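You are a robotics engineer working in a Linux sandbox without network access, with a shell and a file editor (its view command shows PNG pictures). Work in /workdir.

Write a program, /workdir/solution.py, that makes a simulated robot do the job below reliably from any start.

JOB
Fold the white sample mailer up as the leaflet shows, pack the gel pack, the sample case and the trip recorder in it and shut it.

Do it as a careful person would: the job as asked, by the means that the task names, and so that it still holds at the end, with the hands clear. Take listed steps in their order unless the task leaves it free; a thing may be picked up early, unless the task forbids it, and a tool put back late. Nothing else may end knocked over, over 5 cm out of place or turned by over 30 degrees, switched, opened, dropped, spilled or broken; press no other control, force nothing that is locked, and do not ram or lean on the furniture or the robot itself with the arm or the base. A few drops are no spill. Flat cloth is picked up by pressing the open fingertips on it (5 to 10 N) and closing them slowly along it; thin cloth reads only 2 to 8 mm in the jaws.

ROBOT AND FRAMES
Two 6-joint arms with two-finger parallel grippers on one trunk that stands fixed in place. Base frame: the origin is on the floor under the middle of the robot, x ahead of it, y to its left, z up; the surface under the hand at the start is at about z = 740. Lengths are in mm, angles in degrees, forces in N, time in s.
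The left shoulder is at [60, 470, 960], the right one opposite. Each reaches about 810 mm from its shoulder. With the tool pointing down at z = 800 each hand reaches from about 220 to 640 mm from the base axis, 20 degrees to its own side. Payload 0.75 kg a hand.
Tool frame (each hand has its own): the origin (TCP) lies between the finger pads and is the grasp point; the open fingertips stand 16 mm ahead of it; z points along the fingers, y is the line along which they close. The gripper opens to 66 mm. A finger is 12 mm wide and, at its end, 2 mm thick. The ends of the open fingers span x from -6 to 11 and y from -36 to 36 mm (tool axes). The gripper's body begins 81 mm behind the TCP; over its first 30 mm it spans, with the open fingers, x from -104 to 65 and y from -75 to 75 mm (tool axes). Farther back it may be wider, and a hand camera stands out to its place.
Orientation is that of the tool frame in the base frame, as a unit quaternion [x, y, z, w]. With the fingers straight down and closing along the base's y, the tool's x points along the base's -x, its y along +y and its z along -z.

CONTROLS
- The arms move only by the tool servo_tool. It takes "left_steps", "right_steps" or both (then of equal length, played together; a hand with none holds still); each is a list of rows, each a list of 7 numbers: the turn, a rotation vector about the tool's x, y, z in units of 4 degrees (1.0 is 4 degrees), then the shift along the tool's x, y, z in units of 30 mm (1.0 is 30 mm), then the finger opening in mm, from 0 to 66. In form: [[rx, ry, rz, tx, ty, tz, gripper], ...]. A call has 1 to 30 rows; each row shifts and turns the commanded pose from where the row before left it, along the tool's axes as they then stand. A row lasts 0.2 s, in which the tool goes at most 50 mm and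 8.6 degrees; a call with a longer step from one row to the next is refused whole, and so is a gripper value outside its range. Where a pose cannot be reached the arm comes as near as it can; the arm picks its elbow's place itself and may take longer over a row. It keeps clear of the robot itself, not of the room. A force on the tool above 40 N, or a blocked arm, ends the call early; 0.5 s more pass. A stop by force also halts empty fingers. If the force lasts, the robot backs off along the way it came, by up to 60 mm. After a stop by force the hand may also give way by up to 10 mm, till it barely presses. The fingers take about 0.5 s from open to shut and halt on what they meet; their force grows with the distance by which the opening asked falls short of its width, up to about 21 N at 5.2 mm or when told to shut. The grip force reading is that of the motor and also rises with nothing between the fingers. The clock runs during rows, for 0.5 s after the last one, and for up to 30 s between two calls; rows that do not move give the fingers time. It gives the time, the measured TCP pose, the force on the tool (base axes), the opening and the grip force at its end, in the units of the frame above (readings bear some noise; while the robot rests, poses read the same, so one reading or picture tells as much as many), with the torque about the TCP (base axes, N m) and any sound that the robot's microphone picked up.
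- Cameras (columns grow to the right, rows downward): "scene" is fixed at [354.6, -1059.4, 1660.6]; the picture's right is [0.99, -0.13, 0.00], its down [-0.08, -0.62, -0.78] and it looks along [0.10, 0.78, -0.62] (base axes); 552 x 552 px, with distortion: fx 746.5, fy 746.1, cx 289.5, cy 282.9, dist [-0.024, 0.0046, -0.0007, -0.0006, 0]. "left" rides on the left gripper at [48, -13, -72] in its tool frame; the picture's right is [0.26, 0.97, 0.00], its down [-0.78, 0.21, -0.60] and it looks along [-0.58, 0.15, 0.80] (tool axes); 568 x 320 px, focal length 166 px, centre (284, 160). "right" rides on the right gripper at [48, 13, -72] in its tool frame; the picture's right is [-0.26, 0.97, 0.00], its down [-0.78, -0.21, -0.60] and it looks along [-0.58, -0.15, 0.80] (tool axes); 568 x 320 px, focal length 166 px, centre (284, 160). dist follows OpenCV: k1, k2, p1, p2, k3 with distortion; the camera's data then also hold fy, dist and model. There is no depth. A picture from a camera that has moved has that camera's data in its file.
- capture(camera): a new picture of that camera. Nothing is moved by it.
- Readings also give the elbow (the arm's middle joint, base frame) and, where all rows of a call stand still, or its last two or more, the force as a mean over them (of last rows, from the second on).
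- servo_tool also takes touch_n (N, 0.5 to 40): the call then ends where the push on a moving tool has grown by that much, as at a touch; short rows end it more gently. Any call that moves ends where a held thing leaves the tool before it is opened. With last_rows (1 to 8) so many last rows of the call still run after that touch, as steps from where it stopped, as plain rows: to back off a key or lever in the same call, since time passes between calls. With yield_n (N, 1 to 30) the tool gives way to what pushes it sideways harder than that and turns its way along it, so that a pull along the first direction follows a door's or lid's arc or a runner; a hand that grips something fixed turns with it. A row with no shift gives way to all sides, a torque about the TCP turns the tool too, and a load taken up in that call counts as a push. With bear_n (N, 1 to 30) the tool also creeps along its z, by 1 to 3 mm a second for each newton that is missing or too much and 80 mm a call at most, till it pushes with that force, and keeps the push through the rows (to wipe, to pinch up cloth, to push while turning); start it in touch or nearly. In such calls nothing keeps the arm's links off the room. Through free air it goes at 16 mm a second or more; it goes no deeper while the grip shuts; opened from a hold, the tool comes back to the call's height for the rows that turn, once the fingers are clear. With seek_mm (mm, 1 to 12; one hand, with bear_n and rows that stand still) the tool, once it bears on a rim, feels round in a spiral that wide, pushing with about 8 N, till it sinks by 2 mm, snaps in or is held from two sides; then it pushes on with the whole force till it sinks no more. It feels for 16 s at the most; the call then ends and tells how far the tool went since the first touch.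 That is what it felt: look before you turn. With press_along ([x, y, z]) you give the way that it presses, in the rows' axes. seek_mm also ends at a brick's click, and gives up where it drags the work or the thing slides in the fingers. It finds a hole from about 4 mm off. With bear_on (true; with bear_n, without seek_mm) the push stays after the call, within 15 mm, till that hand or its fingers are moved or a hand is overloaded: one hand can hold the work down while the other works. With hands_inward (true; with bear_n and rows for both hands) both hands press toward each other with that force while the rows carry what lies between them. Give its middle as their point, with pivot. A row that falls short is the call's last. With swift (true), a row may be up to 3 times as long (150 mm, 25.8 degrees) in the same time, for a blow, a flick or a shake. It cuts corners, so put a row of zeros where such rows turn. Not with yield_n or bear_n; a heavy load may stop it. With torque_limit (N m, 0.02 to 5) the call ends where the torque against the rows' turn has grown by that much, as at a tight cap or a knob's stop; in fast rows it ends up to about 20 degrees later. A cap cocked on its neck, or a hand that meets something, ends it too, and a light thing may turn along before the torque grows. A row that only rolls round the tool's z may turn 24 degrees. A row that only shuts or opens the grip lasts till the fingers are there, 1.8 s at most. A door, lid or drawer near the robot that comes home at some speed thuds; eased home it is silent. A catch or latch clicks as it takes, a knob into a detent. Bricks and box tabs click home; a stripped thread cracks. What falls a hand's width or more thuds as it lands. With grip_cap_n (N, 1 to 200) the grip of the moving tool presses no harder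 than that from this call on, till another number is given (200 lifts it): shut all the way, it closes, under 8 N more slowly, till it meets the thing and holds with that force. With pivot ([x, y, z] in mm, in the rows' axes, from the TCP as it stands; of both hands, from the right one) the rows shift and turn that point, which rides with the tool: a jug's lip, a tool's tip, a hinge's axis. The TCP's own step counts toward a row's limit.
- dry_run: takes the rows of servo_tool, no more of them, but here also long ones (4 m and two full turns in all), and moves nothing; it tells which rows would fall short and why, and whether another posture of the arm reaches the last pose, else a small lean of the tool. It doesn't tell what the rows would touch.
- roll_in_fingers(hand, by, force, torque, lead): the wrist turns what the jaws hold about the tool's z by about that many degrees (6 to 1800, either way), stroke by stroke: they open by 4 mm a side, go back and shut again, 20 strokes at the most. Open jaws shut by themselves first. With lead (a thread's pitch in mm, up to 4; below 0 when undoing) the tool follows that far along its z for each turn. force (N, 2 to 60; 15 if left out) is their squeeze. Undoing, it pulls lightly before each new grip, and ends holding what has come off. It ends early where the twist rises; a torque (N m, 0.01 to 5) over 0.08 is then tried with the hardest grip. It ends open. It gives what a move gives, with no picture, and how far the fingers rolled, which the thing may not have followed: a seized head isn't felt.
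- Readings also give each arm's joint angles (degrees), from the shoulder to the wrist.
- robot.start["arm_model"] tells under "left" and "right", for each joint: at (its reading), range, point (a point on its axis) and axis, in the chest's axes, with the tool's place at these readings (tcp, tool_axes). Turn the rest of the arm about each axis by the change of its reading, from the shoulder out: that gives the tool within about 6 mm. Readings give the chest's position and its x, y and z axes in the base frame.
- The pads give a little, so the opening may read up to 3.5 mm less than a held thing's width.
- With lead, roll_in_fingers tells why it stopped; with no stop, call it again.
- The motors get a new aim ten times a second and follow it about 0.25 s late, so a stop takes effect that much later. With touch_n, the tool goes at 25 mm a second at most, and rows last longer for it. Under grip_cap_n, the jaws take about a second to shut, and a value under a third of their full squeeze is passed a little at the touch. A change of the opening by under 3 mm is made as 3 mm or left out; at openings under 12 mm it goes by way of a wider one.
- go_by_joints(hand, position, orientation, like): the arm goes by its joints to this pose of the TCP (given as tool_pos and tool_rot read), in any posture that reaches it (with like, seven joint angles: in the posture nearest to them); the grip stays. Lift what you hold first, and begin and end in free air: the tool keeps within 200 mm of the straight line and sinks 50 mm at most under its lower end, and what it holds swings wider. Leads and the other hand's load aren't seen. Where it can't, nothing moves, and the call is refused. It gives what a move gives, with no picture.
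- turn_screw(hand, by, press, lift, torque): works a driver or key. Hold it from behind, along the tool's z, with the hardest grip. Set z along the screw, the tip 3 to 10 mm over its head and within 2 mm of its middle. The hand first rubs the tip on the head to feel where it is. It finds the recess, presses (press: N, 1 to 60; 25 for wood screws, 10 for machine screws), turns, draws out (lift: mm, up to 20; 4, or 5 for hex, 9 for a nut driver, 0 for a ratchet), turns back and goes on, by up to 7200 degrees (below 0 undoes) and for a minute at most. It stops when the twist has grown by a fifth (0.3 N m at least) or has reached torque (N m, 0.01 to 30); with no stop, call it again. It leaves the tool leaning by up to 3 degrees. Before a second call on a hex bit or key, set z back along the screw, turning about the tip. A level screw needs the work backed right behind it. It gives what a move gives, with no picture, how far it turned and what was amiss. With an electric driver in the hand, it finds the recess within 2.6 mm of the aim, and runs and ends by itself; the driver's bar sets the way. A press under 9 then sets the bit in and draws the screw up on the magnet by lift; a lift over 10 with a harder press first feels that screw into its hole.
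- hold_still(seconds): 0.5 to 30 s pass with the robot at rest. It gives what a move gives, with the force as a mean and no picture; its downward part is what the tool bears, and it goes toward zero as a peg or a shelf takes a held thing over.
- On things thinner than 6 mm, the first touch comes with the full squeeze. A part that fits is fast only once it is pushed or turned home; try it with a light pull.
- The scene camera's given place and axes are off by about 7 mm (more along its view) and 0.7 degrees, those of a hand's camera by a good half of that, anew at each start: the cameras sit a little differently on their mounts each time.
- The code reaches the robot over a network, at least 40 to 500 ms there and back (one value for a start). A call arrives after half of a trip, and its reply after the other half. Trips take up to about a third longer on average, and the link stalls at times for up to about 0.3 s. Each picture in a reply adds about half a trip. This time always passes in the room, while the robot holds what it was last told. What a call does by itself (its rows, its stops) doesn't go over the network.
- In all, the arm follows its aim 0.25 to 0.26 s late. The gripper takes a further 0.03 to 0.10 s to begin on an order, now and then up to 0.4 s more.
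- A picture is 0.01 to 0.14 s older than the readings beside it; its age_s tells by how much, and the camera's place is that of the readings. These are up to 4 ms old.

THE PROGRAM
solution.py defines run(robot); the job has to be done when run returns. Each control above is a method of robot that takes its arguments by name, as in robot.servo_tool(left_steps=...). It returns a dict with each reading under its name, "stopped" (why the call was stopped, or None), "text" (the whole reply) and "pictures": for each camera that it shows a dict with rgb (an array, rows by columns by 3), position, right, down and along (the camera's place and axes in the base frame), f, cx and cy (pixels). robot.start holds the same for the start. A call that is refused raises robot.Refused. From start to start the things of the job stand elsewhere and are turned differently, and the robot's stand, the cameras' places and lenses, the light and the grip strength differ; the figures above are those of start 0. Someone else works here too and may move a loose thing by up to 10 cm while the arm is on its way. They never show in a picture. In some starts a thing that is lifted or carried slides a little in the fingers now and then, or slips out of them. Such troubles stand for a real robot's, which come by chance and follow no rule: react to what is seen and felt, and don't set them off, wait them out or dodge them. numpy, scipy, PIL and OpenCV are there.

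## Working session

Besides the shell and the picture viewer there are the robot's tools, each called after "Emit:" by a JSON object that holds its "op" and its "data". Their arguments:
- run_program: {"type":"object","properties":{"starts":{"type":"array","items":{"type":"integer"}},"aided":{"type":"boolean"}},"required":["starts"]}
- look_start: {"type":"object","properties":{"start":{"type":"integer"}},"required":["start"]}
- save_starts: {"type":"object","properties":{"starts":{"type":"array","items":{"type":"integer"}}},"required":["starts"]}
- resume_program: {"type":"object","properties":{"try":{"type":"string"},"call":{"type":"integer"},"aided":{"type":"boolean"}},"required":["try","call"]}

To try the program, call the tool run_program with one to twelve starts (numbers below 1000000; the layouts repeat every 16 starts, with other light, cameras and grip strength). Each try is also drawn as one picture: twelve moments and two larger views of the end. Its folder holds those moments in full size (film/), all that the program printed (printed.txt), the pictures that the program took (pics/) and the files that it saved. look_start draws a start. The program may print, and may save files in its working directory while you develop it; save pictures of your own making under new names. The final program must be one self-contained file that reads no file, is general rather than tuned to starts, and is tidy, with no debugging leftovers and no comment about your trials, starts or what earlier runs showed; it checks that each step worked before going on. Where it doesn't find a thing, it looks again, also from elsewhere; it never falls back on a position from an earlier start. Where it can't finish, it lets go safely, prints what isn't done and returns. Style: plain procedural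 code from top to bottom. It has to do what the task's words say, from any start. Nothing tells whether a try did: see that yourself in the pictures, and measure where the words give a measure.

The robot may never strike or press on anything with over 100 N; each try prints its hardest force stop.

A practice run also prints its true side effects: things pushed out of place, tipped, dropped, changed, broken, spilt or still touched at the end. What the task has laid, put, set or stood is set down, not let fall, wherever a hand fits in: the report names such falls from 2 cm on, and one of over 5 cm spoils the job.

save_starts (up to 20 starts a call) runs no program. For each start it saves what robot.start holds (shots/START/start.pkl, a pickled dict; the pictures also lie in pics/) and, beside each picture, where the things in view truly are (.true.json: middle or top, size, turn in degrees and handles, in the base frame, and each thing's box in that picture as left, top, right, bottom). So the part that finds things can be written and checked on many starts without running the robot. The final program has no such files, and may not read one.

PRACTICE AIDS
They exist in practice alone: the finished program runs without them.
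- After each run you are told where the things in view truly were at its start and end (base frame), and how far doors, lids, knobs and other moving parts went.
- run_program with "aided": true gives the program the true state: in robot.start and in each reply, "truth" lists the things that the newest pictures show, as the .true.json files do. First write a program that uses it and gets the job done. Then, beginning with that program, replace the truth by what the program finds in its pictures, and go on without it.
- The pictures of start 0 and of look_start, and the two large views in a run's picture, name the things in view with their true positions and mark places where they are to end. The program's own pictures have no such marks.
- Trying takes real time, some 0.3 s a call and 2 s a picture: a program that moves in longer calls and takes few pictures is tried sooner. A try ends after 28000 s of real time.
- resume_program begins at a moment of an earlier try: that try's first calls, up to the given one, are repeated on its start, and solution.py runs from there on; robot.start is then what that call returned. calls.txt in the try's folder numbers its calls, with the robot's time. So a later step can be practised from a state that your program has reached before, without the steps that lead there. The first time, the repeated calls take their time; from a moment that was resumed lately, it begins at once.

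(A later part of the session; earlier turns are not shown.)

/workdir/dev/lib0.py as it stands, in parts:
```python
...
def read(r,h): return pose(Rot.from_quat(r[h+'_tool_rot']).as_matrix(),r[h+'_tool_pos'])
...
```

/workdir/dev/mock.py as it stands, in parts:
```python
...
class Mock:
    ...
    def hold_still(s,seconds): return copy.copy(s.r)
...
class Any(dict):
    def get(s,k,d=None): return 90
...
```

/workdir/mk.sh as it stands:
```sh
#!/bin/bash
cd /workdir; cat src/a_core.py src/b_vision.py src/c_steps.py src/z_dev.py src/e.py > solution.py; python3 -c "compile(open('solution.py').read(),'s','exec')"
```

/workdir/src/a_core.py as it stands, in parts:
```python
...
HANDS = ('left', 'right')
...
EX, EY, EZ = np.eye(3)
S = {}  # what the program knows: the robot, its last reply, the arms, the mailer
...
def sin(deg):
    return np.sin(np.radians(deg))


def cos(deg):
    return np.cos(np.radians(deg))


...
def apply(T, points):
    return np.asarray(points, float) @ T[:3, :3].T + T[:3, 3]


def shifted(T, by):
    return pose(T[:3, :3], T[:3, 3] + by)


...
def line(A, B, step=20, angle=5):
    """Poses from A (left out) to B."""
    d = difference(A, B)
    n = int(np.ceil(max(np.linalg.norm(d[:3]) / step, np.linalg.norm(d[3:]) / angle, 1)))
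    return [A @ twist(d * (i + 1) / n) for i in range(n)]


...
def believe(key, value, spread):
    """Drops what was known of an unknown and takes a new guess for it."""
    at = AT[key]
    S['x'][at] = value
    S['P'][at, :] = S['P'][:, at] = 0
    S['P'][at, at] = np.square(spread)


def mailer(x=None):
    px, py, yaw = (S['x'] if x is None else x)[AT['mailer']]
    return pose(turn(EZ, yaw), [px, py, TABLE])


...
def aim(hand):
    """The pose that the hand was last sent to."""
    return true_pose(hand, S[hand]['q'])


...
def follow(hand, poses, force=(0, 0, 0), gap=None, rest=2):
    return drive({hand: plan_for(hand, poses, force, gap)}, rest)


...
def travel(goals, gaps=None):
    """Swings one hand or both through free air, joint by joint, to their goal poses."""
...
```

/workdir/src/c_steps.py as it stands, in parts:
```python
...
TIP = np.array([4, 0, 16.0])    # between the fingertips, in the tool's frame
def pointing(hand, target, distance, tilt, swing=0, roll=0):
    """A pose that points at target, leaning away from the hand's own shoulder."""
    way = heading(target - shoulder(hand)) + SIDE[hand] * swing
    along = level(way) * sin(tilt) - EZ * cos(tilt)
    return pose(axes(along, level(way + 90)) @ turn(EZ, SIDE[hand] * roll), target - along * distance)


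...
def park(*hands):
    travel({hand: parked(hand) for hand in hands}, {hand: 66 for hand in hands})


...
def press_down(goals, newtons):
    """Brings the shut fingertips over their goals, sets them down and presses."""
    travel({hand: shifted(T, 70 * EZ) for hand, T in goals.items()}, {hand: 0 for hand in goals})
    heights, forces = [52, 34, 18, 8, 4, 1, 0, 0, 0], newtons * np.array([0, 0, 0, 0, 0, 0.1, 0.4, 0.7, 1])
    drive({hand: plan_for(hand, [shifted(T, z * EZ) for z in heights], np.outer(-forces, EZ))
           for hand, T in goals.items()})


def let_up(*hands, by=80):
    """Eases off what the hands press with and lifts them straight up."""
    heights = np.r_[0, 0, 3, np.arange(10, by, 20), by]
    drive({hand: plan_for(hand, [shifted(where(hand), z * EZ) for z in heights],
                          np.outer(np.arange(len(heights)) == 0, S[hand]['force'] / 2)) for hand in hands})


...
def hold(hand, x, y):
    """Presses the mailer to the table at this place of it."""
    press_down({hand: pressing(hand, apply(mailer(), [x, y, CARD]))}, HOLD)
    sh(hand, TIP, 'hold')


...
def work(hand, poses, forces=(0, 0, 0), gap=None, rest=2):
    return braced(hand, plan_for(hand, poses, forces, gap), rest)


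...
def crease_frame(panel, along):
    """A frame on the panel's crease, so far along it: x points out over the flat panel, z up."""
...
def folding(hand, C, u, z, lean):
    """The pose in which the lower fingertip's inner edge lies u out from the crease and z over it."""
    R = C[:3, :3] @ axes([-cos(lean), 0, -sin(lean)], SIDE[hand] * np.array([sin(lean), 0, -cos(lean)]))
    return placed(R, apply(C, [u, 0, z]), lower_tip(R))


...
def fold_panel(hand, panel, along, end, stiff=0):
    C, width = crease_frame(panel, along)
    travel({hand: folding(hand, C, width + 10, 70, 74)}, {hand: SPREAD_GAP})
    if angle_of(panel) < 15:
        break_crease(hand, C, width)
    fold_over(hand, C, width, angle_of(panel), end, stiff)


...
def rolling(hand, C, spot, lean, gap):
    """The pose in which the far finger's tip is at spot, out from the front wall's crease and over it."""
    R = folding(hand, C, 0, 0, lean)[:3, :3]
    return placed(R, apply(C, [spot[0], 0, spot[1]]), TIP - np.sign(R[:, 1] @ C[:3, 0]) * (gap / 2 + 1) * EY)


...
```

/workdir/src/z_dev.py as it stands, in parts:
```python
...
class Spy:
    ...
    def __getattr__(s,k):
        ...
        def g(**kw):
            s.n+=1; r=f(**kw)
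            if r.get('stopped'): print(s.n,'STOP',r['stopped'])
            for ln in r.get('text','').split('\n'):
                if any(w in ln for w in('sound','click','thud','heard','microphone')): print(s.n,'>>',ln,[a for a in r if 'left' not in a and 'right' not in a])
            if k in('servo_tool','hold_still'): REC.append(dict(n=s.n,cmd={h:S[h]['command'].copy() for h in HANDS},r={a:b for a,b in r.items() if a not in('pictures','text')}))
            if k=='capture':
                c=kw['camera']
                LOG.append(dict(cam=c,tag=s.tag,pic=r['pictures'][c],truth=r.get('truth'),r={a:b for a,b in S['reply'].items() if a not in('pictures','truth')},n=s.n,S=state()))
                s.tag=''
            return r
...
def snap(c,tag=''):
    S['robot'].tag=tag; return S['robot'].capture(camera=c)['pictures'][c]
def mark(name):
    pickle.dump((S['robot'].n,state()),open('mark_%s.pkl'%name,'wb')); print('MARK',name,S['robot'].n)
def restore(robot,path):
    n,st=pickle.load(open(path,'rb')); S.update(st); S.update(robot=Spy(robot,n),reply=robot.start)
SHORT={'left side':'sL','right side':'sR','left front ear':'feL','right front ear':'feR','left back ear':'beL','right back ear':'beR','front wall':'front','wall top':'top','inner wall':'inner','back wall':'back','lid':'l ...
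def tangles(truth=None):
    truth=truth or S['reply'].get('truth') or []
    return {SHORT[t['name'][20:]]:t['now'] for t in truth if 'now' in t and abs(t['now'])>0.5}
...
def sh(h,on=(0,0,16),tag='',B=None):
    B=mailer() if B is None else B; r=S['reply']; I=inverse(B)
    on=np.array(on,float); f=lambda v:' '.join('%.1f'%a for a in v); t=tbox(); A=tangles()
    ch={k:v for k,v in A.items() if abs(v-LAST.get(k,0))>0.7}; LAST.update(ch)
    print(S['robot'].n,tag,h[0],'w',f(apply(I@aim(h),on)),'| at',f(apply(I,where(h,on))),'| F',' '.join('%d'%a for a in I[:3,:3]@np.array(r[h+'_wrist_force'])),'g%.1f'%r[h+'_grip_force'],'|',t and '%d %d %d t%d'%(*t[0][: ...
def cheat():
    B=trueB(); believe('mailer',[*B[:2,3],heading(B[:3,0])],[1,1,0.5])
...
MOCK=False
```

Emit:
{"op": "resume_program", "data": {"try": "043_start3", "call": 198, "aided": true}}

```text
start 3: the program ran to its end; ended at 556 s after 10 calls; force stops 0; side effects: none; picture: runs/044_start3/film.png
truly, at the start (base frame, mm): white sample mailer middle [391.0, -35.0, 741.0], turned -17.0 degrees; gel pack middle [458.0, 293.0, 751.0], turned -65.0 degrees; white sample mailer inside top [391.0, -33.0, 743.0], turned -17.0 degrees; sample case middle [498.0, -301.0, 752.0], turned 46.0 degrees; trip recorder middle [362.0, -284.0, 749.0], turned -139.0 degrees; white sample mailer left back ear middle [305.0, 72.0, 741.0], turned to 0.0 degrees (shut 90.0, open 0.0); white sample mailer inner wall middle [354.0, -157.0, 741.0], turned to 0.0 degrees (shut 90.0, open 0.0); white sample mailer left lid wing middle [337.0, 142.0, 741.0], turned to 0.0 degrees (shut 90.0, open 0.0); white sample mailer wall top middle [361.0, -134.0, 741.0], turned to -0.0 degrees (shut 90.0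, open 0.0); white sample mailer back wall middle [413.0, 40.0, 741.0], turned to -0.0 degrees (shut 90.0, open 0.0); white sample mailer front wall middle [368.0, -110.0, 741.0], turned to -0.0 degrees (shut 90.0, open 0.0); white sample mailer lid middle [434.0, 110.0, 741.0], turned to -0.0 degrees (shut 90.0, open 0.0); white sample mailer left side middle [282.0, -2.0, 741.0], turned to 0.0 degrees (shut 90.0, open 0.0); white sample mailer right front ear middle [476.0, -144.0, 741.0], turned to -0.0 degrees (shut 90.0, open 0.0); white sample mailer lid flap middle [454.0, 176.0, 741.0], turned to 0.0 degrees (shut 90.0, open 0.0); white sample mailer left front ear middle [259.0, -79.0, 741.0], turned to -0.0 degrees (shut 90.0, open 0.0)
truly, at the end (base frame, mm): white sample mailer middle [424.0, -49.0, 742.0], turned 0.0 degrees; gel pack middle [458.0, 293.0, 751.0], turned -65.0 degrees; white sample mailer inside top [424.0, -48.0, 743.0], turned 0.0 degrees; sample case middle [498.0, -301.0, 752.0], turned 46.0 degrees; trip recorder middle [362.0, -284.0, 749.0], turned -139.0 degrees; white sample mailer lid flap middle [424.0, 153.0, 759.0], turned to 91.1 degrees (shut 90.0, open 0.0); white sample mailer wall top middle [424.0, -133.0, 779.0], turned to 42.3 degrees (shut 90.0, open 0.0); white sample mailer inner wall middle [424.0, -112.0, 788.0], turned to 69.4 degrees (shut 90.0, open 0.0); white sample mailer left front ear middle [357.0, -104.0, 765.0], turned to 86.1 degrees (shut 90.0, open 0.0); white sample mailer front wall middle [424.0, -120.0, 758.0], turned to 51.5 degrees (shut 90.0, open 0.0); white sample mailer lid middle [424.0, 102.0, 741.0], turned to 0.1 degrees (shut 90.0, open 0.0); white sample mailer right front ear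 middle [490.0, -104.0, 765.0], turned to 86.8 degrees (shut 90.0, open 0.0); white sample mailer left side middle [331.0, -49.0, 763.0], turned to 85.6 degrees (shut 90.0, open 0.0); white sample mailer right lid wing middle [511.0, 104.0, 757.0], turned to 91.6 degrees (shut 90.0, open 0.0); white sample mailer left back ear middle [355.0, 8.0, 765.0], turned to 80.5 degrees (shut 90.0, open 0.0); white sample mailer back wall middle [424.0, 29.0, 742.0], turned to -0.1 degrees (shut 90.0, open 0.0)
truly, parts that move: white sample mailer left back ear turns from 90 (shut) to 0 (open) degrees: 0 at the start, 0 to 80.6 on the way, 80.5 at the end; white sample mailer inner wall turns from 90 (shut) to 0 (open) degrees: 0 at the start, 0 to 119 on the way, 69.4 at the end; white sample mailer left lid wing turns from 90 (shut) to 0 (open) degrees: 0 at the start, 0 to 92 on the way, 92 at the end; white sample mailer wall top turns from 90 (shut) to 0 (open) degrees: -0 at the start, -0 to 76.4 on the way, 42.3 at the end; white sample mailer back wall turns from 90 (shut) to 0 (open) degrees: -0 at the start, -1.3 to 1.8 on the way, -0.1 at the end; white sample mailer front wall turns from 90 (shut) to 0 (open) degrees: -0 at the start, -0 to 90.8 on the way, 51.5 at the end; white sample mailer lid turns from 90 (shut) to 0 (open) degrees: -0 at the start, -0 to 0.8 on the way, 0.1 at the end; white sample mailer left side turns from 90 (shut) to 0 (open) degrees: 0 at the start, 0 to 86 on the way, 85.6 at the end
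199 rock98 9.3 r w -0.0 -53.5 26.3 | at 1.6 -53.6 25.7 | F 2 1 10 g24.7 | 425 -48 0 t0 top=71 inner=110 front=91 feL=90 flap=91 wR=92 wL=92 beR=84 beL=80
200 rock102 10.3 r w -0.0 -53.5 26.7 | at 1.4 -54.0 25.9 | F -4 -6 8 g25.6 | 425 -48 0 t0 top=74 inner=106
201 rock106 11.6 r w -0.0 -53.4 27.2 | at 1.6 -54.5 25.2 | F -3 -4 8 g24.6 | 425 -48 0 t0 top=75 inner=105
202 rock110 12.9 r w -0.0 -53.2 27.6 | at 1.6 -54.9 24.9 | F 4 2 10 g24.5 | 425 -48 0 t0 
203 rock90 8.2 r w -0.0 -53.6 25.5 | at 1.4 -53.4 24.5 | F 3 3 9 g23.8 | 425 -48 0 t0 top=61 inner=119 lid=1 back=-1
204 open 30.2 r w -0.0 -53.6 25.5 | at -0.3 -51.2 24.4 | F 6 7 -3 g0.4 | 424 -49 0 t0 top=57 inner=92 front=87 feL=89
205 off 30.0 r w -0.0 -53.6 95.5 | at -1.2 -54.6 91.7 | F 4 4 0 g0.1 | 424 -50 0 t0 inner=69 top=42 front=52 feL=86
MARK rolled 207
```

```bash
cd /workdir; sed -i "s/'%s=%.0f'%kv/'%s=%.1f'%kv/; s/if abs(v-LAST.get(k,0))>0.7/if abs(v-LAST.get(k,0))>0.55/" src/z_dev.py; cat > src/e.py <<'E'
LONG={v:k.replace('lid wing','wing').replace('lid flap','flap') for k,v in SHORT.items()}
def angs(**kw):
    for k,v in {**({} if MOCK else tangles()),**(kw if MOCK else {})}.items(): believe(LONG[k],v,2)
def main(robot):
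    restore(robot,'/workdir/runs/043_start3/mark_pinched.pkl')
    hand='right'; C=crease_frame('front wall', 0)[0]
    def say(t): sh(hand, TIP, t + ' %.1f' % S['reply'][hand + '_finger_gap'])
    for lean,f in ((98,12),(104,20),(104,28),(108,32)):
        follow(hand, line(aim(hand), rolling(hand, C, (-9, 24), lean, 10), 5, 2), -f*EZ); say('rock%d' % lean)
    for g in (10,13,16,20,30):
        follow(hand, [aim(hand)] * 3, -EZ*max(0,(16-g)*3), gap=g); say('open')
    follow(hand, [shifted(aim(hand), z * EZ) for z in (10, 30, 50, 70)]); say('off')
    let_up('left'); park(*HANDS); cheat(); mark('rolled')
    snap('scene')
E
./mk.sh; python3 dev/mock.py 3 2>&1 | tail -8
```

```text
   !! call 203 follow hands 24 low 49 leaflet 489 platform 156
   !! call 204 follow hands 24 low 49 leaflet 489 platform 156
   !! call 205 follow hands 24 low 49 leaflet 489 platform 156
   !! call 206 follow hands 24 low 49 leaflet 489 platform 156
   !! call 207 follow hands 24 low 49 leaflet 489 platform 156
   !! call 209 let_up hands 24 low 49 leaflet 458 platform 156
MARK rolled 210
time 21 calls 12
```

Emit:
{"op": "resume_program", "data": {"try": "043_start3", "call": 198, "aided": true}}

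```text
start 3: the program ran to its end; ended at 560 s after 13 calls; force stops 0; side effects: none; picture: runs/045_start3/film.png
truly, at the start (base frame, mm): white sample mailer middle [391.0, -35.0, 741.0], turned -17.0 degrees; gel pack middle [458.0, 293.0, 751.0], turned -65.0 degrees; white sample mailer inside top [391.0, -33.0, 743.0], turned -17.0 degrees; sample case middle [498.0, -301.0, 752.0], turned 46.0 degrees; trip recorder middle [362.0, -284.0, 749.0], turned -139.0 degrees; white sample mailer left back ear middle [305.0, 72.0, 741.0], turned to 0.0 degrees (shut 90.0, open 0.0); white sample mailer inner wall middle [354.0, -157.0, 741.0], turned to 0.0 degrees (shut 90.0, open 0.0); white sample mailer left lid wing middle [337.0, 142.0, 741.0], turned to 0.0 degrees (shut 90.0, open 0.0); white sample mailer wall top middle [361.0, -134.0, 741.0], turned to -0.0 degrees (shut 90.0, open 0.0); white sample mailer back wall middle [413.0, 40.0, 741.0], turned to -0.0 degrees (shut 90.0, open 0.0); white sample mailer front wall middle [368.0, -110.0, 741.0], turned to -0.0 degrees (shut 90.0, open 0.0); white sample mailer lid middle [434.0, 110.0, 741.0], turned to -0.0 degrees (shut 90.0, open 0.0); white sample mailer left side middle [282.0, -2.0, 741.0], turned to 0.0 degrees (shut 90.0, open 0.0); white sample mailer right front ear middle [476.0, -144.0, 741.0], turned to -0.0 degrees (shut 90.0, open 0.0); white sample mailer lid flap middle [454.0, 176.0, 741.0], turned to 0.0 degrees (shut 90.0, open 0.0); white sample mailer left front ear middle [259.0, -79.0, 741.0], turned to -0.0 degrees (shut 90.0, open 0.0)
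truly, at the end (base frame, mm): white sample mailer middle [425.0, -51.0, 742.0], turned 1.0 degrees; gel pack middle [458.0, 293.0, 751.0], turned -65.0 degrees; white sample mailer inside top [425.0, -50.0, 743.0], turned 1.0 degrees; sample case middle [498.0, -301.0, 752.0], turned 46.0 degrees; trip recorder middle [362.0, -284.0, 749.0], turned -139.0 degrees; white sample mailer wall top middle [426.0, -135.0, 779.0], turned to 42.3 degrees (shut 90.0, open 0.0); white sample mailer lid flap middle [423.0, 151.0, 759.0], turned to 91.0 degrees (shut 90.0, open 0.0); white sample mailer inner wall middle [426.0, -114.0, 788.0], turned to 68.2 degrees (shut 90.0, open 0.0); white sample mailer left front ear middle [360.0, -107.0, 765.0], turned to 86.1 degrees (shut 90.0, open 0.0); white sample mailer front wall middle [426.0, -121.0, 758.0], turned to 51.5 degrees (shut 90.0, open 0.0); white sample mailer left lid wing middle [337.0, 101.0, 757.0], turned to 92.0 degrees (shut 90.0, open 0.0); white sample mailer lid middle [423.0, 100.0, 741.0], turned to 0.0 degrees (shut 90.0, open 0.0); white sample mailer right front ear middle [492.0, -105.0, 765.0], turned to 86.8 degrees (shut 90.0, open 0.0); white sample mailer left side middle [332.0, -52.0, 763.0], turned to 85.6 degrees (shut 90.0, open 0.0); white sample mailer right lid wing middle [510.0, 103.0, 757.0], turned to 91.6 degrees (shut 90.0, open 0.0); white sample mailer back wall middle [424.0, 27.0, 742.0], turned to -0.0 degrees (shut 90.0, open 0.0)
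truly, parts that move: white sample mailer left back ear turns from 90 (shut) to 0 (open) degrees: 0 at the start, 0 to 80.5 on the way, 80.5 at the end; white sample mailer inner wall turns from 90 (shut) to 0 (open) degrees: 0 at the start, 0 to 111.6 on the way, 68.2 at the end; white sample mailer left lid wing turns from 90 (shut) to 0 (open) degrees: 0 at the start, 0 to 92 on the way, 92 at the end; white sample mailer wall top turns from 90 (shut) to 0 (open) degrees: -0 at the start, -0 to 74.7 on the way, 42.3 at the end; white sample mailer back wall turns from 90 (shut) to 0 (open) degrees: -0 at the start, -0 to 1.6 on the way, -0 at the end; white sample mailer front wall turns from 90 (shut) to 0 (open) degrees: -0 at the start, -0 to 90.6 on the way, 51.5 at the end; white sample mailer lid turns from 90 (shut) to 0 (open) degrees: -0 at the start, -0 to -0 on the way, 0 at the end; white sample mailer left side turns from 90 (shut) to 0 (open) degrees: 0 at the start, 0 to 85.6 on the way, 85.6 at the end
199 rock98 9.3 r w -0.0 -53.5 26.3 | at 1.6 -53.7 25.8 | F -1 -1 9 g24.7 | 425 -48 0 t0 top=70.3 inner=109.8 front=90.6 feR=90.0 flap=91.1 wR=91.6 wL=92.0 beR=83.6 beL=80.5
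200 rock104 10.8 r w -0.0 -53.4 27.0 | at 1.5 -54.3 25.4 | F 4 3 18 g25.6 | 425 -48 0 t0 top=74.3 inner=106.0
201 rock104 10.8 r w -0.0 -53.4 27.0 | at 1.5 -54.3 25.3 | F -4 -6 24 g25.0 | 425 -48 0 t0 
202 rock108 12.2 r w -0.0 -53.3 27.4 | at 1.5 -54.6 24.5 | F -4 -6 29 g25.5 | 425 -48 0 t0 
203 open 12.7 r w -0.0 -53.3 27.4 | at 1.5 -54.8 23.4 | F 8 7 15 g14.3 | 425 -48 0 t0 
204 open 14.4 r w -0.0 -53.3 27.4 | at -1.9 -55.7 18.3 | F 0 1 0 g8.6 | 425 -48 0 t0 inner=108.4 top=71.7
205 open 16.3 r w -0.0 -53.3 27.4 | at -0.2 -54.2 24.2 | F -3 -3 -2 g3.3 | 427 -49 1 t2 top=64.4 inner=110.3 front=89.7 back=1.5
206 open 19.2 r w -0.0 -53.3 27.4 | at -0.4 -53.9 24.4 | F 3 4 -1 g3.0 | 426 -49 1 t0 top=62.1 inner=106.4
207 open 30.4 r w -0.0 -53.3 27.4 | at -0.6 -53.4 24.6 | F 2 4 -1 g0.2 | 426 -50 1 t0 top=59.4 inner=97.8 front=88.0 feR=89.4
208 off 30.2 r w -0.0 -53.3 97.4 | at -0.6 -54.7 91.3 | F 4 4 -2 g0.0 | 425 -52 1 t0 inner=68.2 top=42.3 front=51.5 feR=86.8
MARK rolled 210
```

```bash
cd /workdir; cat > src/e.py <<'E'
LONG={v:k.replace('lid wing','wing').replace('lid flap','flap') for k,v in SHORT.items()}
def angs(**kw):
    for k,v in {**({} if MOCK else tangles()),**(kw if MOCK else {})}.items(): believe(LONG[k],v,2)
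def main(robot):
    restore(robot,'/workdir/runs/043_start3/mark_down.pkl')
    hand='right'; C=crease_frame('front wall', 0)[0]
    def say(t): sh(hand, TIP, t + ' %.1f' % S['reply'][hand + '_finger_gap'])
    follow(hand,[rolling(hand,C,(-24,z),98,25) for z in (20,18,16)],-8*EZ,25); say('press')
    z=19
    follow(hand,[rolling(hand,C,(-24,z),98,25)]*2,0*EZ,25); say('up')
    follow(hand, [rolling(hand, C, (1 - gap, z), 98, gap) for gap in (22, 19, 16, 12, 12)], gap=[20, 15, 8, 0, 0]); say('pinch')
    for lean in (94,90):
        follow(hand, line(aim(hand), rolling(hand, C, (-9, z), lean, 10), 5, 2)); say('rock%d' % lean)
    mark('pinched')
    for lean in (95,100):
        follow(hand, line(aim(hand), rolling(hand, C, (-9, z), lean, 10), 5, 2),-8*EZ); say('rock%d' % lean)
    for g in (9,12,15,20,30):
        follow(hand, [aim(hand)] * 3, -EZ*max(0,(20-g)*0.7), gap=g); say('open')
    follow(hand, [shifted(aim(hand), z * EZ) for z in (10, 30, 50, 70)]); say('off')
    let_up('left'); park(*HANDS); cheat(); mark('rolled')
    snap('scene')
E
./mk.sh; python3 dev/mock.py 3 2>&1 | tail -8
```

```text
MARK pinched 196
MARK rolled 206
time 26 calls 15
```

Emit:
{"op": "resume_program", "data": {"try": "043_start3", "call": 191, "aided": true}}

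```text
start 3: the program ran to its end; ended at 555 s after 17 calls; force stops 0; side effects: none; picture: runs/046_start3/film.png
truly, at the start (base frame, mm): white sample mailer middle [391.0, -35.0, 741.0], turned -17.0 degrees; gel pack middle [458.0, 293.0, 751.0], turned -65.0 degrees; white sample mailer inside top [391.0, -33.0, 743.0], turned -17.0 degrees; sample case middle [498.0, -301.0, 752.0], turned 46.0 degrees; trip recorder middle [362.0, -284.0, 749.0], turned -139.0 degrees; white sample mailer left back ear middle [305.0, 72.0, 741.0], turned to 0.0 degrees (shut 90.0, open 0.0); white sample mailer inner wall middle [354.0, -157.0, 741.0], turned to 0.0 degrees (shut 90.0, open 0.0); white sample mailer left lid wing middle [337.0, 142.0, 741.0], turned to 0.0 degrees (shut 90.0, open 0.0); white sample mailer wall top middle [361.0, -134.0, 741.0], turned to -0.0 degrees (shut 90.0, open 0.0); white sample mailer back wall middle [413.0, 40.0, 741.0], turned to -0.0 degrees (shut 90.0, open 0.0); white sample mailer front wall middle [368.0, -110.0, 741.0], turned to -0.0 degrees (shut 90.0, open 0.0); white sample mailer lid middle [434.0, 110.0, 741.0], turned to -0.0 degrees (shut 90.0, open 0.0); white sample mailer left side middle [282.0, -2.0, 741.0], turned to 0.0 degrees (shut 90.0, open 0.0); white sample mailer right front ear middle [476.0, -144.0, 741.0], turned to -0.0 degrees (shut 90.0, open 0.0); white sample mailer lid flap middle [454.0, 176.0, 741.0], turned to 0.0 degrees (shut 90.0, open 0.0); white sample mailer left front ear middle [259.0, -79.0, 741.0], turned to -0.0 degrees (shut 90.0, open 0.0)
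truly, at the end (base frame, mm): white sample mailer middle [425.0, -51.0, 742.0], turned 1.0 degrees; gel pack middle [458.0, 293.0, 751.0], turned -65.0 degrees; white sample mailer inside top [425.0, -49.0, 743.0], turned 1.0 degrees; sample case middle [498.0, -301.0, 752.0], turned 46.0 degrees; trip recorder middle [362.0, -284.0, 749.0], turned -139.0 degrees; white sample mailer lid flap middle [423.0, 151.0, 759.0], turned to 91.1 degrees (shut 90.0, open 0.0); white sample mailer wall top middle [425.0, -105.0, 786.0], turned to 73.6 degrees (shut 90.0, open 0.0); white sample mailer front wall middle [425.0, -108.0, 763.0], turned to 89.6 degrees (shut 90.0, open 0.0); white sample mailer inner wall middle [425.0, -101.0, 765.0], turned to 105.1 degrees (shut 90.0, open 0.0); white sample mailer lid middle [423.0, 100.0, 741.0], turned to 0.0 degrees (shut 90.0, open 0.0); white sample mailer left side middle [333.0, -52.0, 763.0], turned to 88.3 degrees (shut 90.0, open 0.0); white sample mailer right lid wing middle [510.0, 103.0, 757.0], turned to 91.6 degrees (shut 90.0, open 0.0); white sample mailer left back ear middle [356.0, 5.0, 764.0], turned to 80.5 degrees (shut 90.0, open 0.0); white sample mailer back wall middle [424.0, 27.0, 742.0], turned to -0.0 degrees (shut 90.0, open 0.0); white sample mailer right side middle [517.0, -50.0, 763.0], turned to 88.3 degrees (shut 90.0, open 0.0); white sample mailer right back ear middle [492.0, 6.0, 764.0], turned to 83.6 degrees (shut 90.0, open 0.0)
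truly, parts that move: white sample mailer left back ear turns from 90 (shut) to 0 (open) degrees: 0 at the start, 0 to 80.6 on the way, 80.5 at the end; white sample mailer inner wall turns from 90 (shut) to 0 (open) degrees: 0 at the start, 0 to 115.1 on the way, 105.1 at the end; white sample mailer left lid wing turns from 90 (shut) to 0 (open) degrees: 0 at the start, 0 to 92 on the way, 92 at the end; white sample mailer wall top turns from 90 (shut) to 0 (open) degrees: -0 at the start, -0 to 87.1 on the way, 73.6 at the end; white sample mailer back wall turns from 90 (shut) to 0 (open) degrees: -0 at the start, -0.3 to 2.6 on the way, -0 at the end; white sample mailer front wall turns from 90 (shut) to 0 (open) degrees: -0 at the start, -0 to 90.8 on the way, 89.6 at the end; white sample mailer lid turns from 90 (shut) to 0 (open) degrees: -0 at the start, -0 to 0.6 on the way, 0 at the end; white sample mailer left side turns from 90 (shut) to 0 (open) degrees: 0 at the start, 0 to 88.3 on the way, 88.3 at the end
192 STOP stopped in row 2 (right hand): the held thing left the tool; the commanded pose is now the measured one
193 press 25.3 r w -0.0 -46.0 19.4 | at -0.7 -48.6 15.8 | F -3 -3 2 g1.7 | 424 -49 0 t0 inner=70.3 front=88.1 top=87.1 feL=89.4 flap=91.1 wR=91.6 wL=92.0 beR=83.6 beL=80.5
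194 up 23.4 r w -0.0 -46.0 22.4 | at 0.6 -48.4 20.0 | F 6 6 -2 g3.4 | 425 -49 0 t2 inner=72.0 top=86.2 lid=0.6 back=1.3
195 pinch 8.7 r w -0.0 -52.5 21.5 | at 1.0 -53.5 22.0 | F -3 -4 -1 g24.5 | 425 -49 0 t3 inner=110.8 front=90.4 top=69.2 back=2.6
196 rock94 8.4 r w -0.0 -53.6 20.9 | at 0.2 -55.5 19.1 | F -3 -3 -1 g24.5 | 425 -51 0 t1 inner=112.8 top=67.1 back=0.9
197 rock90 8.2 r w -0.0 -53.6 20.5 | at -0.2 -56.2 17.3 | F 0 1 -4 g23.7 | 424 -51 0 t0 inner=115.1 top=64.7
MARK pinched 197
198 rock95 8.7 r w -0.0 -53.6 21.0 | at -0.3 -56.9 17.2 | F -5 -4 2 g25.0 | 424 -52 0 t0 inner=109.8 top=70.3
199 rock100 9.7 r w -0.0 -53.5 21.5 | at 0.6 -56.5 19.3 | F -7 -7 3 g25.1 | 425 -51 1 t1 inner=105.2 top=75.1 feL=90.0
200 open 10.4 r w -0.0 -53.5 21.5 | at 0.5 -56.6 17.4 | F 7 5 2 g8.1 | 425 -51 1 t0 
201 open 11.0 r w -0.0 -53.5 21.5 | at -0.4 -57.4 17.9 | F -2 -3 0 g4.6 | 425 -52 1 t0 inner=106.0 top=74.2
202 open 15.0 r w -0.0 -53.5 21.5 | at -0.2 -57.0 17.9 | F -1 0 0 g0.0 | 425 -51 1 t0 inner=105.1 front=89.6 top=73.6
203 open 19.9 r w -0.0 -53.5 21.5 | at 1.5 -56.0 19.4 | F 8 9 -3 g0.1 | 425 -51 1 t0 sR=88.3
204 open 30.0 r w -0.0 -53.5 21.5 | at 0.9 -56.7 19.0 | F 8 8 -1 g0.1 | 425 -51 1 t0 
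205 off 30.0 r w -0.0 -53.5 91.5 | at 0.7 -56.7 87.4 | F 8 8 -1 g0.1 | 425 -51 1 t0 
MARK rolled 207
```

```bash
cd /workdir; python3 - <<'E'
import json
t=json.load(open('shots/3/pics/000_scene.true.json')); t=t['things'] if isinstance(t,dict) else t
for x in t:
    if any(w in x['name'] for w in('inner','top','front wall')) or x['name']=='white sample mailer': print({k:v for k,v in x.items() if k!='box'})
E
cat > src/e.py <<'E'
LONG={v:k.replace('lid wing','wing').replace('lid flap','flap') for k,v in SHORT.items()}
def angs(**kw):
    for k,v in {**({} if MOCK else tangles()),**(kw if MOCK else {})}.items(): believe(LONG[k],v,2)
def main(robot):
    restore(robot,'/workdir/runs/046_start3/mark_rolled.pkl')
    hand='right'; C=crease_frame('front wall', 0)[0]
    def say(t): sh(hand, TIP, t + ' %.1f' % S['reply'][hand + '_finger_gap'])
    T=rolling(hand,C,(-8,45),90,0)
    press_down({hand:T},10); say('p10')
    for f in (18,26,33):
        follow(hand,[T]*2,-f*EZ); say('p%d'%f)
    print(S['reply']['text'])
    let_up(hand); say('off')
    park(*HANDS); cheat(); mark('rolled')
    travel({'left':pointing('left',apply(mailer(),[30,-45,5]),60,45,-25,0)},{'left':66}); snap('left')
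E
./mk.sh; python3 dev/mock.py 3 2>&1 | tail -8
```

```text
{'name': 'white sample mailer', 'centre': [391.0, -35.0, 741.0], 'size': [183.0, 113.0, 3.0], 'yaw': -17.0, 'tilt': 0, 'foot_top_z': [740.0, 743.0]}
{'name': 'white sample mailer inner wall', 'centre': [354.0, -157.0, 741.0], 'handles': [[350.0, -170.0, 741.0]], 'moves': 'turns', 'axis': [-0.96, 0.29, 0.0], 'pivot': [360.0, -137.0, 741.0], 'now': 0.0, 'shut_open': [90.0, 0.0]}
{'name': 'white sample mailer wall top', 'centre': [361.0, -134.0, 741.0], 'moves': 'turns', 'axis': [-0.96, 0.29, 0.0], 'pivot': [362.0, -130.0, 741.0], 'now': -0.0, 'shut_open': [90.0, 0.0]}
{'name': 'white sample mailer front wall', 'centre': [368.0, -110.0, 741.0], 'moves': 'turns', 'axis': [-0.96, 0.29, 0.0], 'pivot': [374.0, -89.0, 741.0], 'now': -0.0, 'shut_open': [90.0, 0.0]}
right_finger_gap: 65.9
right_grip_force: 0.1
right_joint angles: [42.0, 13.7, 0.0, 89.0, 0.0, 78.2, 41.8]
right_elbow: [156.0, -384.0, 1236.8]
chest position: [0.0, 0.1, 960.0]
chest axes: [[1.0, -0.0004, 0.0], [0.0004, 1.0, 0.0], [0.0, 0.0, 1.0]]
MARK rolled 214
time 21 calls 8
```

Emit:
{"op": "resume_program", "data": {"try": "046_start3", "call": 207, "aided": true}}

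```text
start 3: the program ran to its end; ended at 576 s after 9 calls; force stops 0; side effects: none; picture: runs/047_start3/film.png
truly, at the start (base frame, mm): white sample mailer middle [391.0, -35.0, 741.0], turned -17.0 degrees; gel pack middle [458.0, 293.0, 751.0], turned -65.0 degrees; white sample mailer inside top [391.0, -33.0, 743.0], turned -17.0 degrees; sample case middle [498.0, -301.0, 752.0], turned 46.0 degrees; trip recorder middle [362.0, -284.0, 749.0], turned -139.0 degrees; white sample mailer left back ear middle [305.0, 72.0, 741.0], turned to 0.0 degrees (shut 90.0, open 0.0); white sample mailer inner wall middle [354.0, -157.0, 741.0], turned to 0.0 degrees (shut 90.0, open 0.0); white sample mailer left lid wing middle [337.0, 142.0, 741.0], turned to 0.0 degrees (shut 90.0, open 0.0); white sample mailer wall top middle [361.0, -134.0, 741.0], turned to -0.0 degrees (shut 90.0, open 0.0); white sample mailer back wall middle [413.0, 40.0, 741.0], turned to -0.0 degrees (shut 90.0, open 0.0); white sample mailer front wall middle [368.0, -110.0, 741.0], turned to -0.0 degrees (shut 90.0, open 0.0); white sample mailer lid middle [434.0, 110.0, 741.0], turned to -0.0 degrees (shut 90.0, open 0.0); white sample mailer left side middle [282.0, -2.0, 741.0], turned to 0.0 degrees (shut 90.0, open 0.0); white sample mailer right front ear middle [476.0, -144.0, 741.0], turned to -0.0 degrees (shut 90.0, open 0.0); white sample mailer lid flap middle [454.0, 176.0, 741.0], turned to 0.0 degrees (shut 90.0, open 0.0); white sample mailer left front ear middle [259.0, -79.0, 741.0], turned to -0.0 degrees (shut 90.0, open 0.0)
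truly, at the end (base frame, mm): white sample mailer middle [425.0, -51.0, 741.0], turned 1.0 degrees; gel pack middle [458.0, 293.0, 751.0], turned -65.0 degrees; white sample mailer inside top [425.0, -50.0, 743.0], turned 1.0 degrees; sample case middle [498.0, -301.0, 752.0], turned 46.0 degrees; trip recorder middle [362.0, -284.0, 749.0], turned -139.0 degrees; white sample mailer inner wall middle [426.0, -101.0, 763.0], turned to 86.1 degrees (shut 90.0, open 0.0); white sample mailer wall top middle [426.0, -105.0, 784.0], turned to 92.9 degrees (shut 90.0, open 0.0); white sample mailer front wall middle [426.0, -108.0, 763.0], turned to 89.3 degrees (shut 90.0, open 0.0); white sample mailer right side middle [517.0, -50.0, 763.0], turned to 89.7 degrees (shut 90.0, open 0.0); white sample mailer right back ear middle [492.0, 5.0, 763.0], turned to 83.6 degrees (shut 90.0, open 0.0); white sample mailer back wall middle [424.0, 27.0, 742.0], turned to 0.0 degrees (shut 90.0, open 0.0); white sample mailer left front ear middle [361.0, -105.0, 763.0], turned to 89.5 degrees (shut 90.0, open 0.0); white sample mailer left back ear middle [357.0, 5.0, 763.0], turned to 80.5 degrees (shut 90.0, open 0.0); white sample mailer left side middle [333.0, -52.0, 763.0], turned to 89.7 degrees (shut 90.0, open 0.0); white sample mailer lid middle [423.0, 100.0, 742.0], turned to -0.0 degrees (shut 90.0, open 0.0); white sample mailer right lid wing middle [510.0, 103.0, 757.0], turned to 91.6 degrees (shut 90.0, open 0.0)
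truly, parts that move: white sample mailer left back ear turns from 90 (shut) to 0 (open) degrees: 0 at the start, 0 to 80.6 on the way, 80.5 at the end; white sample mailer inner wall turns from 90 (shut) to 0 (open) degrees: 0 at the start, 0 to 115.1 on the way, 86.1 at the end; white sample mailer left lid wing turns from 90 (shut) to 0 (open) degrees: 0 at the start, 0 to 92 on the way, 92 at the end; white sample mailer wall top turns from 90 (shut) to 0 (open) degrees: -0 at the start, -0 to 94.5 on the way, 92.9 at the end; white sample mailer back wall turns from 90 (shut) to 0 (open) degrees: -0 at the start, -0.3 to 2.6 on the way, 0 at the end; white sample mailer front wall turns from 90 (shut) to 0 (open) degrees: -0 at the start, -0 to 90.7 on the way, 89.3 at the end; white sample mailer lid turns from 90 (shut) to 0 (open) degrees: -0 at the start, -0 to 0.6 on the way, -0 at the end; white sample mailer left side turns from 90 (shut) to 0 (open) degrees: 0 at the start, 0 to 89.7 on the way, 89.7 at the end
209 >> heard: click, click ['stopped', 'text', 'time_s', 'chest position', 'chest axes', 'heard', 'stops so far', 'truth', 'pictures']
209 p10 0.0 r w -0.0 -49.6 46.5 | at 0.3 -50.1 45.3 | F -5 -5 8 g18.2 | 425 -52 1 t0 top=80.6 inner=98.3 front=89.4 sR=88.6 sL=88.6 beR=83.6 beL=80.5 wR=91.6 wL=92.0
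210 p18 0.0 r w -0.0 -49.6 46.5 | at 0.4 -50.1 44.9 | F -4 -4 17 g17.6 | 425 -52 1 t0 top=82.0 inner=97.0
211 p26 0.0 r w -0.0 -49.6 46.5 | at 0.5 -49.7 43.1 | F -1 0 23 g18.1 | 425 -52 1 t0 top=91.0 inner=89.6 sR=89.2 sL=89.2
212 p33 0.0 r w -0.0 -49.6 46.5 | at 0.5 -49.5 42.6 | F -3 -3 28 g17.4 | 425 -52 1 t0 top=94.5 inner=86.0
time_s: 564.5
left_tool_pos: [339.0, 309.5, 923.9]
left_tool_rot: [-0.422, 0.878, -0.212, 0.08]
left_wrist_force: [0.6, 0.0, -0.3]
left_torque: [-0.03, 0.13, 0.01]
left_finger_gap: 65.9
left_grip_force: 0.0
left_joint angles: [24.8, -14.0, 0.0, 136.7, 15.2, 33.3, 65.1]
left_elbow: [47.0, 475.9, 1266.0]
right_tool_pos: [430.0, -97.6, 799.8]
right_tool_rot: [-0.019, 1.0, 0.02, -0.005]
right_wrist_force: [-3.7, -3.5, 28.9]
right_torque: [0.01, -0.2, 0.08]
right_finger_gap: 0.0
right_grip_force: 17.4
right_joint angles: [44.4, 44.3, 0.0, 72.2, 2.3, 62.4, 41.1]
right_elbow: [240.0, -294.1, 1133.0]
right joints allow a turn about the tool's z of: [130.0, -210.0]
chest position: [-0.3, 0.2, 960.0]
chest axes: [[1.0, 0.0, 0.0004], [0.0, 1.0, -0.0001], [-0.0004, 0.0001, 1.0]]
stops so far: 3, the hardest at 40 N
213 off 0.0 r w 0.5 -49.5 122.6 | at 0.1 -49.6 116.5 | F 0 -1 -2 g17.0 | 425 -51 1 t0 top=92.9 flap=91.0
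MARK rolled 214
   miss left [ 9.5  0.5  5.3  0.3  1.3 -0.5]
```

```bash
cd /workdir; python3 - <<'E'
p='src/z_dev.py'; s=open(p).read()
a=s.index("            for ln in r.get('text','')"); b=s.index("            if k in('servo_tool'")
s=s[:a]+"            if r.get('heard'): print(s.n,'HEARD',repr(r['heard']))\n"+s[b:]
open(p,'w').write(s)
E
cat > src/e.py <<'E'
LONG={v:k.replace('lid wing','wing').replace('lid flap','flap') for k,v in SHORT.items()}
def angs(**kw):
    for k,v in {**({} if MOCK else tangles()),**(kw if MOCK else {})}.items(): believe(LONG[k],v,2)
def main(robot):
    restore(robot,'/workdir/runs/014_start3/mark_A1.pkl')
    cheat()
    hold('right',35,0)
    hand='left'
    fold_panel('left','left side',0,122)
    C,w=crease_frame('left side',0); r=33
    def P(a): return folding(hand, C, r * cos(a) + 2.5 * sin(a), r * sin(a) - 2.5 * cos(a), 50)
    def F(a,f): return f*(EZ*cos(a)-C[:3,0]*sin(a))
    work(hand,line(aim(hand),folding(hand,C,55,25,50))+line(folding(hand,C,55,25,50),P(40)))
    def cyc(end,f,secs):
        A=np.linspace(50,end,9)
        work(hand,[P(a) for a in A],[F(a,f*(a-50)/(end-50)) for a in A]); sh(hand,TIP,'to%d'%end,C)
        if secs: S['reply']=S['robot'].hold_still(seconds=secs); sh(hand,TIP,'held%d'%secs,C)
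        work(hand,[P(a) for a in A[::-2]]); sh(hand,TIP,'back',C)
    cyc(120,7,0); cyc(120,7,0); cyc(120,7,5); cyc(120,7,30); cyc(120,7,30);  cyc(135,12,0); cyc(135,12,30)
E
./mk.sh; python3 dev/mock.py 3 2>&1 | tail -8
```

```text
time 62 calls 27
```

Emit:
{"op": "resume_program", "data": {"try": "014_start3", "call": 34, "aided": true}}

```text
start 3: the program ran to its end; ended at 248 s after 31 calls; force stops 1, the hardest at 40 N; side effects: mailer is still touched; picture: runs/048_start3/film.png
truly, at the start (base frame, mm): white sample mailer middle [391.0, -35.0, 741.0], turned -17.0 degrees; gel pack middle [458.0, 293.0, 751.0], turned -65.0 degrees; white sample mailer inside top [391.0, -33.0, 743.0], turned -17.0 degrees; sample case middle [498.0, -301.0, 752.0], turned 46.0 degrees; trip recorder middle [362.0, -284.0, 749.0], turned -139.0 degrees; white sample mailer left back ear middle [305.0, 72.0, 741.0], turned to 0.0 degrees (shut 90.0, open 0.0); white sample mailer inner wall middle [354.0, -157.0, 741.0], turned to 0.0 degrees (shut 90.0, open 0.0); white sample mailer left lid wing middle [337.0, 142.0, 741.0], turned to 0.0 degrees (shut 90.0, open 0.0); white sample mailer wall top middle [361.0, -134.0, 741.0], turned to -0.0 degrees (shut 90.0, open 0.0); white sample mailer back wall middle [413.0, 40.0, 741.0], turned to -0.0 degrees (shut 90.0, open 0.0); white sample mailer front wall middle [368.0, -110.0, 741.0], turned to -0.0 degrees (shut 90.0, open 0.0); white sample mailer lid middle [434.0, 110.0, 741.0], turned to -0.0 degrees (shut 90.0, open 0.0); white sample mailer left side middle [282.0, -2.0, 741.0], turned to 0.0 degrees (shut 90.0, open 0.0); white sample mailer right front ear middle [476.0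, -144.0, 741.0], turned to -0.0 degrees (shut 90.0, open 0.0); white sample mailer lid flap middle [454.0, 176.0, 741.0], turned to 0.0 degrees (shut 90.0, open 0.0); white sample mailer left front ear middle [259.0, -79.0, 741.0], turned to -0.0 degrees (shut 90.0, open 0.0)
truly, at the end (base frame, mm): white sample mailer middle [386.0, -2.0, 741.0], turned -84.0 degrees; gel pack middle [458.0, 293.0, 751.0], turned -65.0 degrees; white sample mailer inside top [387.0, -2.0, 743.0], turned -84.0 degrees; sample case middle [498.0, -301.0, 752.0], turned 46.0 degrees; trip recorder middle [362.0, -284.0, 749.0], turned -139.0 degrees; white sample mailer left side middle [376.0, 91.0, 763.0], turned to 83.7 degrees (shut 90.0, open 0.0); white sample mailer right side middle [397.0, -115.0, 742.0], turned to 0.1 degrees (shut 90.0, open 0.0); white sample mailer left back ear middle [453.0, 99.0, 763.0], turned to -0.4 degrees (shut 90.0, open 0.0); white sample mailer left front ear middle [296.0, 83.0, 763.0], turned to -0.4 degrees (shut 90.0, open 0.0); white sample mailer back wall middle [464.0, 5.0, 742.0], turned to 0.1 degrees (shut 90.0, open 0.0); white sample mailer front wall middle [308.0, -10.0, 742.0], turned to 0.2 degrees (shut 90.0, open 0.0); white sample mailer right back ear middle [474.0, -107.0, 742.0], turned to 0.5 degrees (shut 90.0, open 0.0); white sample mailer right front ear middle [317.0, -123.0, 742.0], turned to 0.2 degrees (shut 90.0, open 0.0); white sample mailer wall top middle [283.0, -13.0, 742.0], turned to -0.0 degrees (shut 90.0, open 0.0); white sample mailer inner wall middle [259.0, -15.0, 742.0], turned to -0.0 degrees (shut 90.0, open 0.0); white sample mailer left lid wing middle [528.0, 115.0, 742.0], turned to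 0.7 degrees (shut 90.0, open 0.0)
truly, parts that move: white sample mailer left back ear turns from 90 (shut) to 0 (open) degrees: 0 at the start, -12.7 to 0.3 on the way, -0.4 at the end; white sample mailer inner wall turns from 90 (shut) to 0 (open) degrees: 0 at the start, 0 to 0 on the way, -0 at the end; white sample mailer left lid wing turns from 90 (shut) to 0 (open) degrees: 0 at the start, 0 to 0.8 on the way, 0.7 at the end; white sample mailer wall top turns from 90 (shut) to 0 (open) degrees: -0 at the start, -0 to -0 on the way, -0 at the end; white sample mailer back wall turns from 90 (shut) to 0 (open) degrees: -0 at the start, -0.1 to 0.2 on the way, 0.1 at the end; white sample mailer front wall turns from 90 (shut) to 0 (open) degrees: -0 at the start, -0 to 0.5 on the way, 0.2 at the end; white sample mailer lid turns from 90 (shut) to 0 (open) degrees: -0 at the start, -0.2 to 0.1 on the way, -0.1 at the end; white sample mailer left side turns from 90 (shut) to 0 (open) degrees: 0 at the start, 0 to 140.4 on the way, 83.7 at the end
36 hold r w 33.5 1.0 3.9 | at 35.7 0.2 2.1 | F 5 -3 21 g19.4 | 387 -5 -85 t0 beR=0.6 wR=0.8
39 push l w 43.0 -1.1 -0.8 | at 41.6 -0.3 -0.4 | F 5 -4 -1 g4.3 | 387 -5 -85 t0 wL=0.8
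40 lift l w 39.0 -1.1 17.0 | at 35.9 0.0 21.1 | F 10 1 -5 g4.5 | 387 -5 -85 t0 sL=30.5
43 push l w 40.1 -1.3 -0.3 | at 33.9 5.3 0.2 | F -1 -1 -2 g0.9 | 387 -5 -85 t0 sL=13.3
44 arc40 l w 26.9 0.0 21.1 | at 21.8 4.9 22.0 | F 1 0 -11 g1.9 | 387 -5 -85 t0 sL=48.1
45 arc122 l w -16.8 0.0 29.7 | at -19.3 3.8 30.5 | F 7 5 5 g0.1 | 387 -5 -85 t0 sL=124.8
46 off l w -135.7 4.0 76.9 | at -135.1 4.0 78.3 | F 3 2 -2 g0.0 | 387 -5 -85 t0 sL=63.2
48 to120 l w -25.1 0.0 38.8 | at -28.3 3.4 39.8 | F 3 0 1 g0.5 | 387 -4 -85 t0 sL=122.6
49 back l w 12.4 0.0 32.7 | at 11.4 2.3 33.8 | F 0 0 0 g0.1 | 387 -4 -85 t0 sL=66.0
50 to120 l w -25.1 0.0 38.8 | at -30.2 4.1 40.4 | F 1 -1 1 g0.4 | 387 -4 -85 t0 sL=125.1
51 back l w 12.4 0.0 32.7 | at 11.0 1.3 33.3 | F 0 0 -2 g0.1 | 387 -4 -85 t0 sL=68.6
52 to120 l w -25.1 0.0 38.8 | at -29.6 4.7 40.7 | F 2 -1 1 g0.9 | 387 -4 -85 t0 sL=124.7
53 held5 l w -25.1 0.0 38.8 | at -29.9 4.7 40.9 | F 0 -1 1 g0.1 | 387 -4 -85 t0 
54 back l w 12.4 0.0 32.7 | at 11.9 3.2 32.6 | F 3 1 -1 g0.0 | 387 -4 -85 t0 sL=73.1
55 to120 l w -25.1 0.0 38.8 | at -29.1 4.5 40.0 | F 0 -3 -1 g1.3 | 387 -4 -85 t0 sL=124.6
56 held30 l w -25.1 0.0 38.8 | at -29.5 4.6 40.4 | F 0 0 0 g0.6 | 387 -3 -85 t0 
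57 back l w 12.4 0.0 32.7 | at 11.3 1.3 33.8 | F 1 0 -1 g0.1 | 387 -3 -85 t0 sL=73.8
58 to120 l w -25.1 0.0 38.8 | at -29.5 5.2 40.3 | F 2 0 0 g0.9 | 387 -3 -84 t0 sL=125.2
59 held30 l w -25.1 0.0 38.8 | at -29.9 5.5 41.1 | F 1 -1 0 g0.6 | 386 -3 -84 t0 
60 back l w 12.4 0.0 32.7 | at 10.8 1.8 33.9 | F 0 0 -2 g0.0 | 386 -3 -84 t0 sL=74.4
61 to135 l w -32.3 0.0 34.1 | at -36.5 7.7 34.2 | F 5 1 6 g0.1 | 386 -3 -84 t0 sL=140.1 feL=-11.5 beL=-11.5
62 back l w 12.4 0.0 32.7 | at 11.4 2.2 32.7 | F -1 0 -2 g0.0 | 386 -3 -84 t0 sL=78.2
63 to135 l w -32.3 0.0 34.1 | at -36.6 7.7 34.6 | F 5 1 4 g1.5 | 386 -2 -84 t0 sL=139.9
64 held30 l w -32.3 0.0 34.1 | at -36.8 7.8 34.2 | F 4 0 5 g0.1 | 386 -2 -84 t0 feL=-12.7 beL=-12.7
65 back l w 12.4 0.0 32.7 | at 12.5 2.3 32.7 | F 2 3 -2 g0.0 | 386 -2 -84 t0 sL=83.7
```

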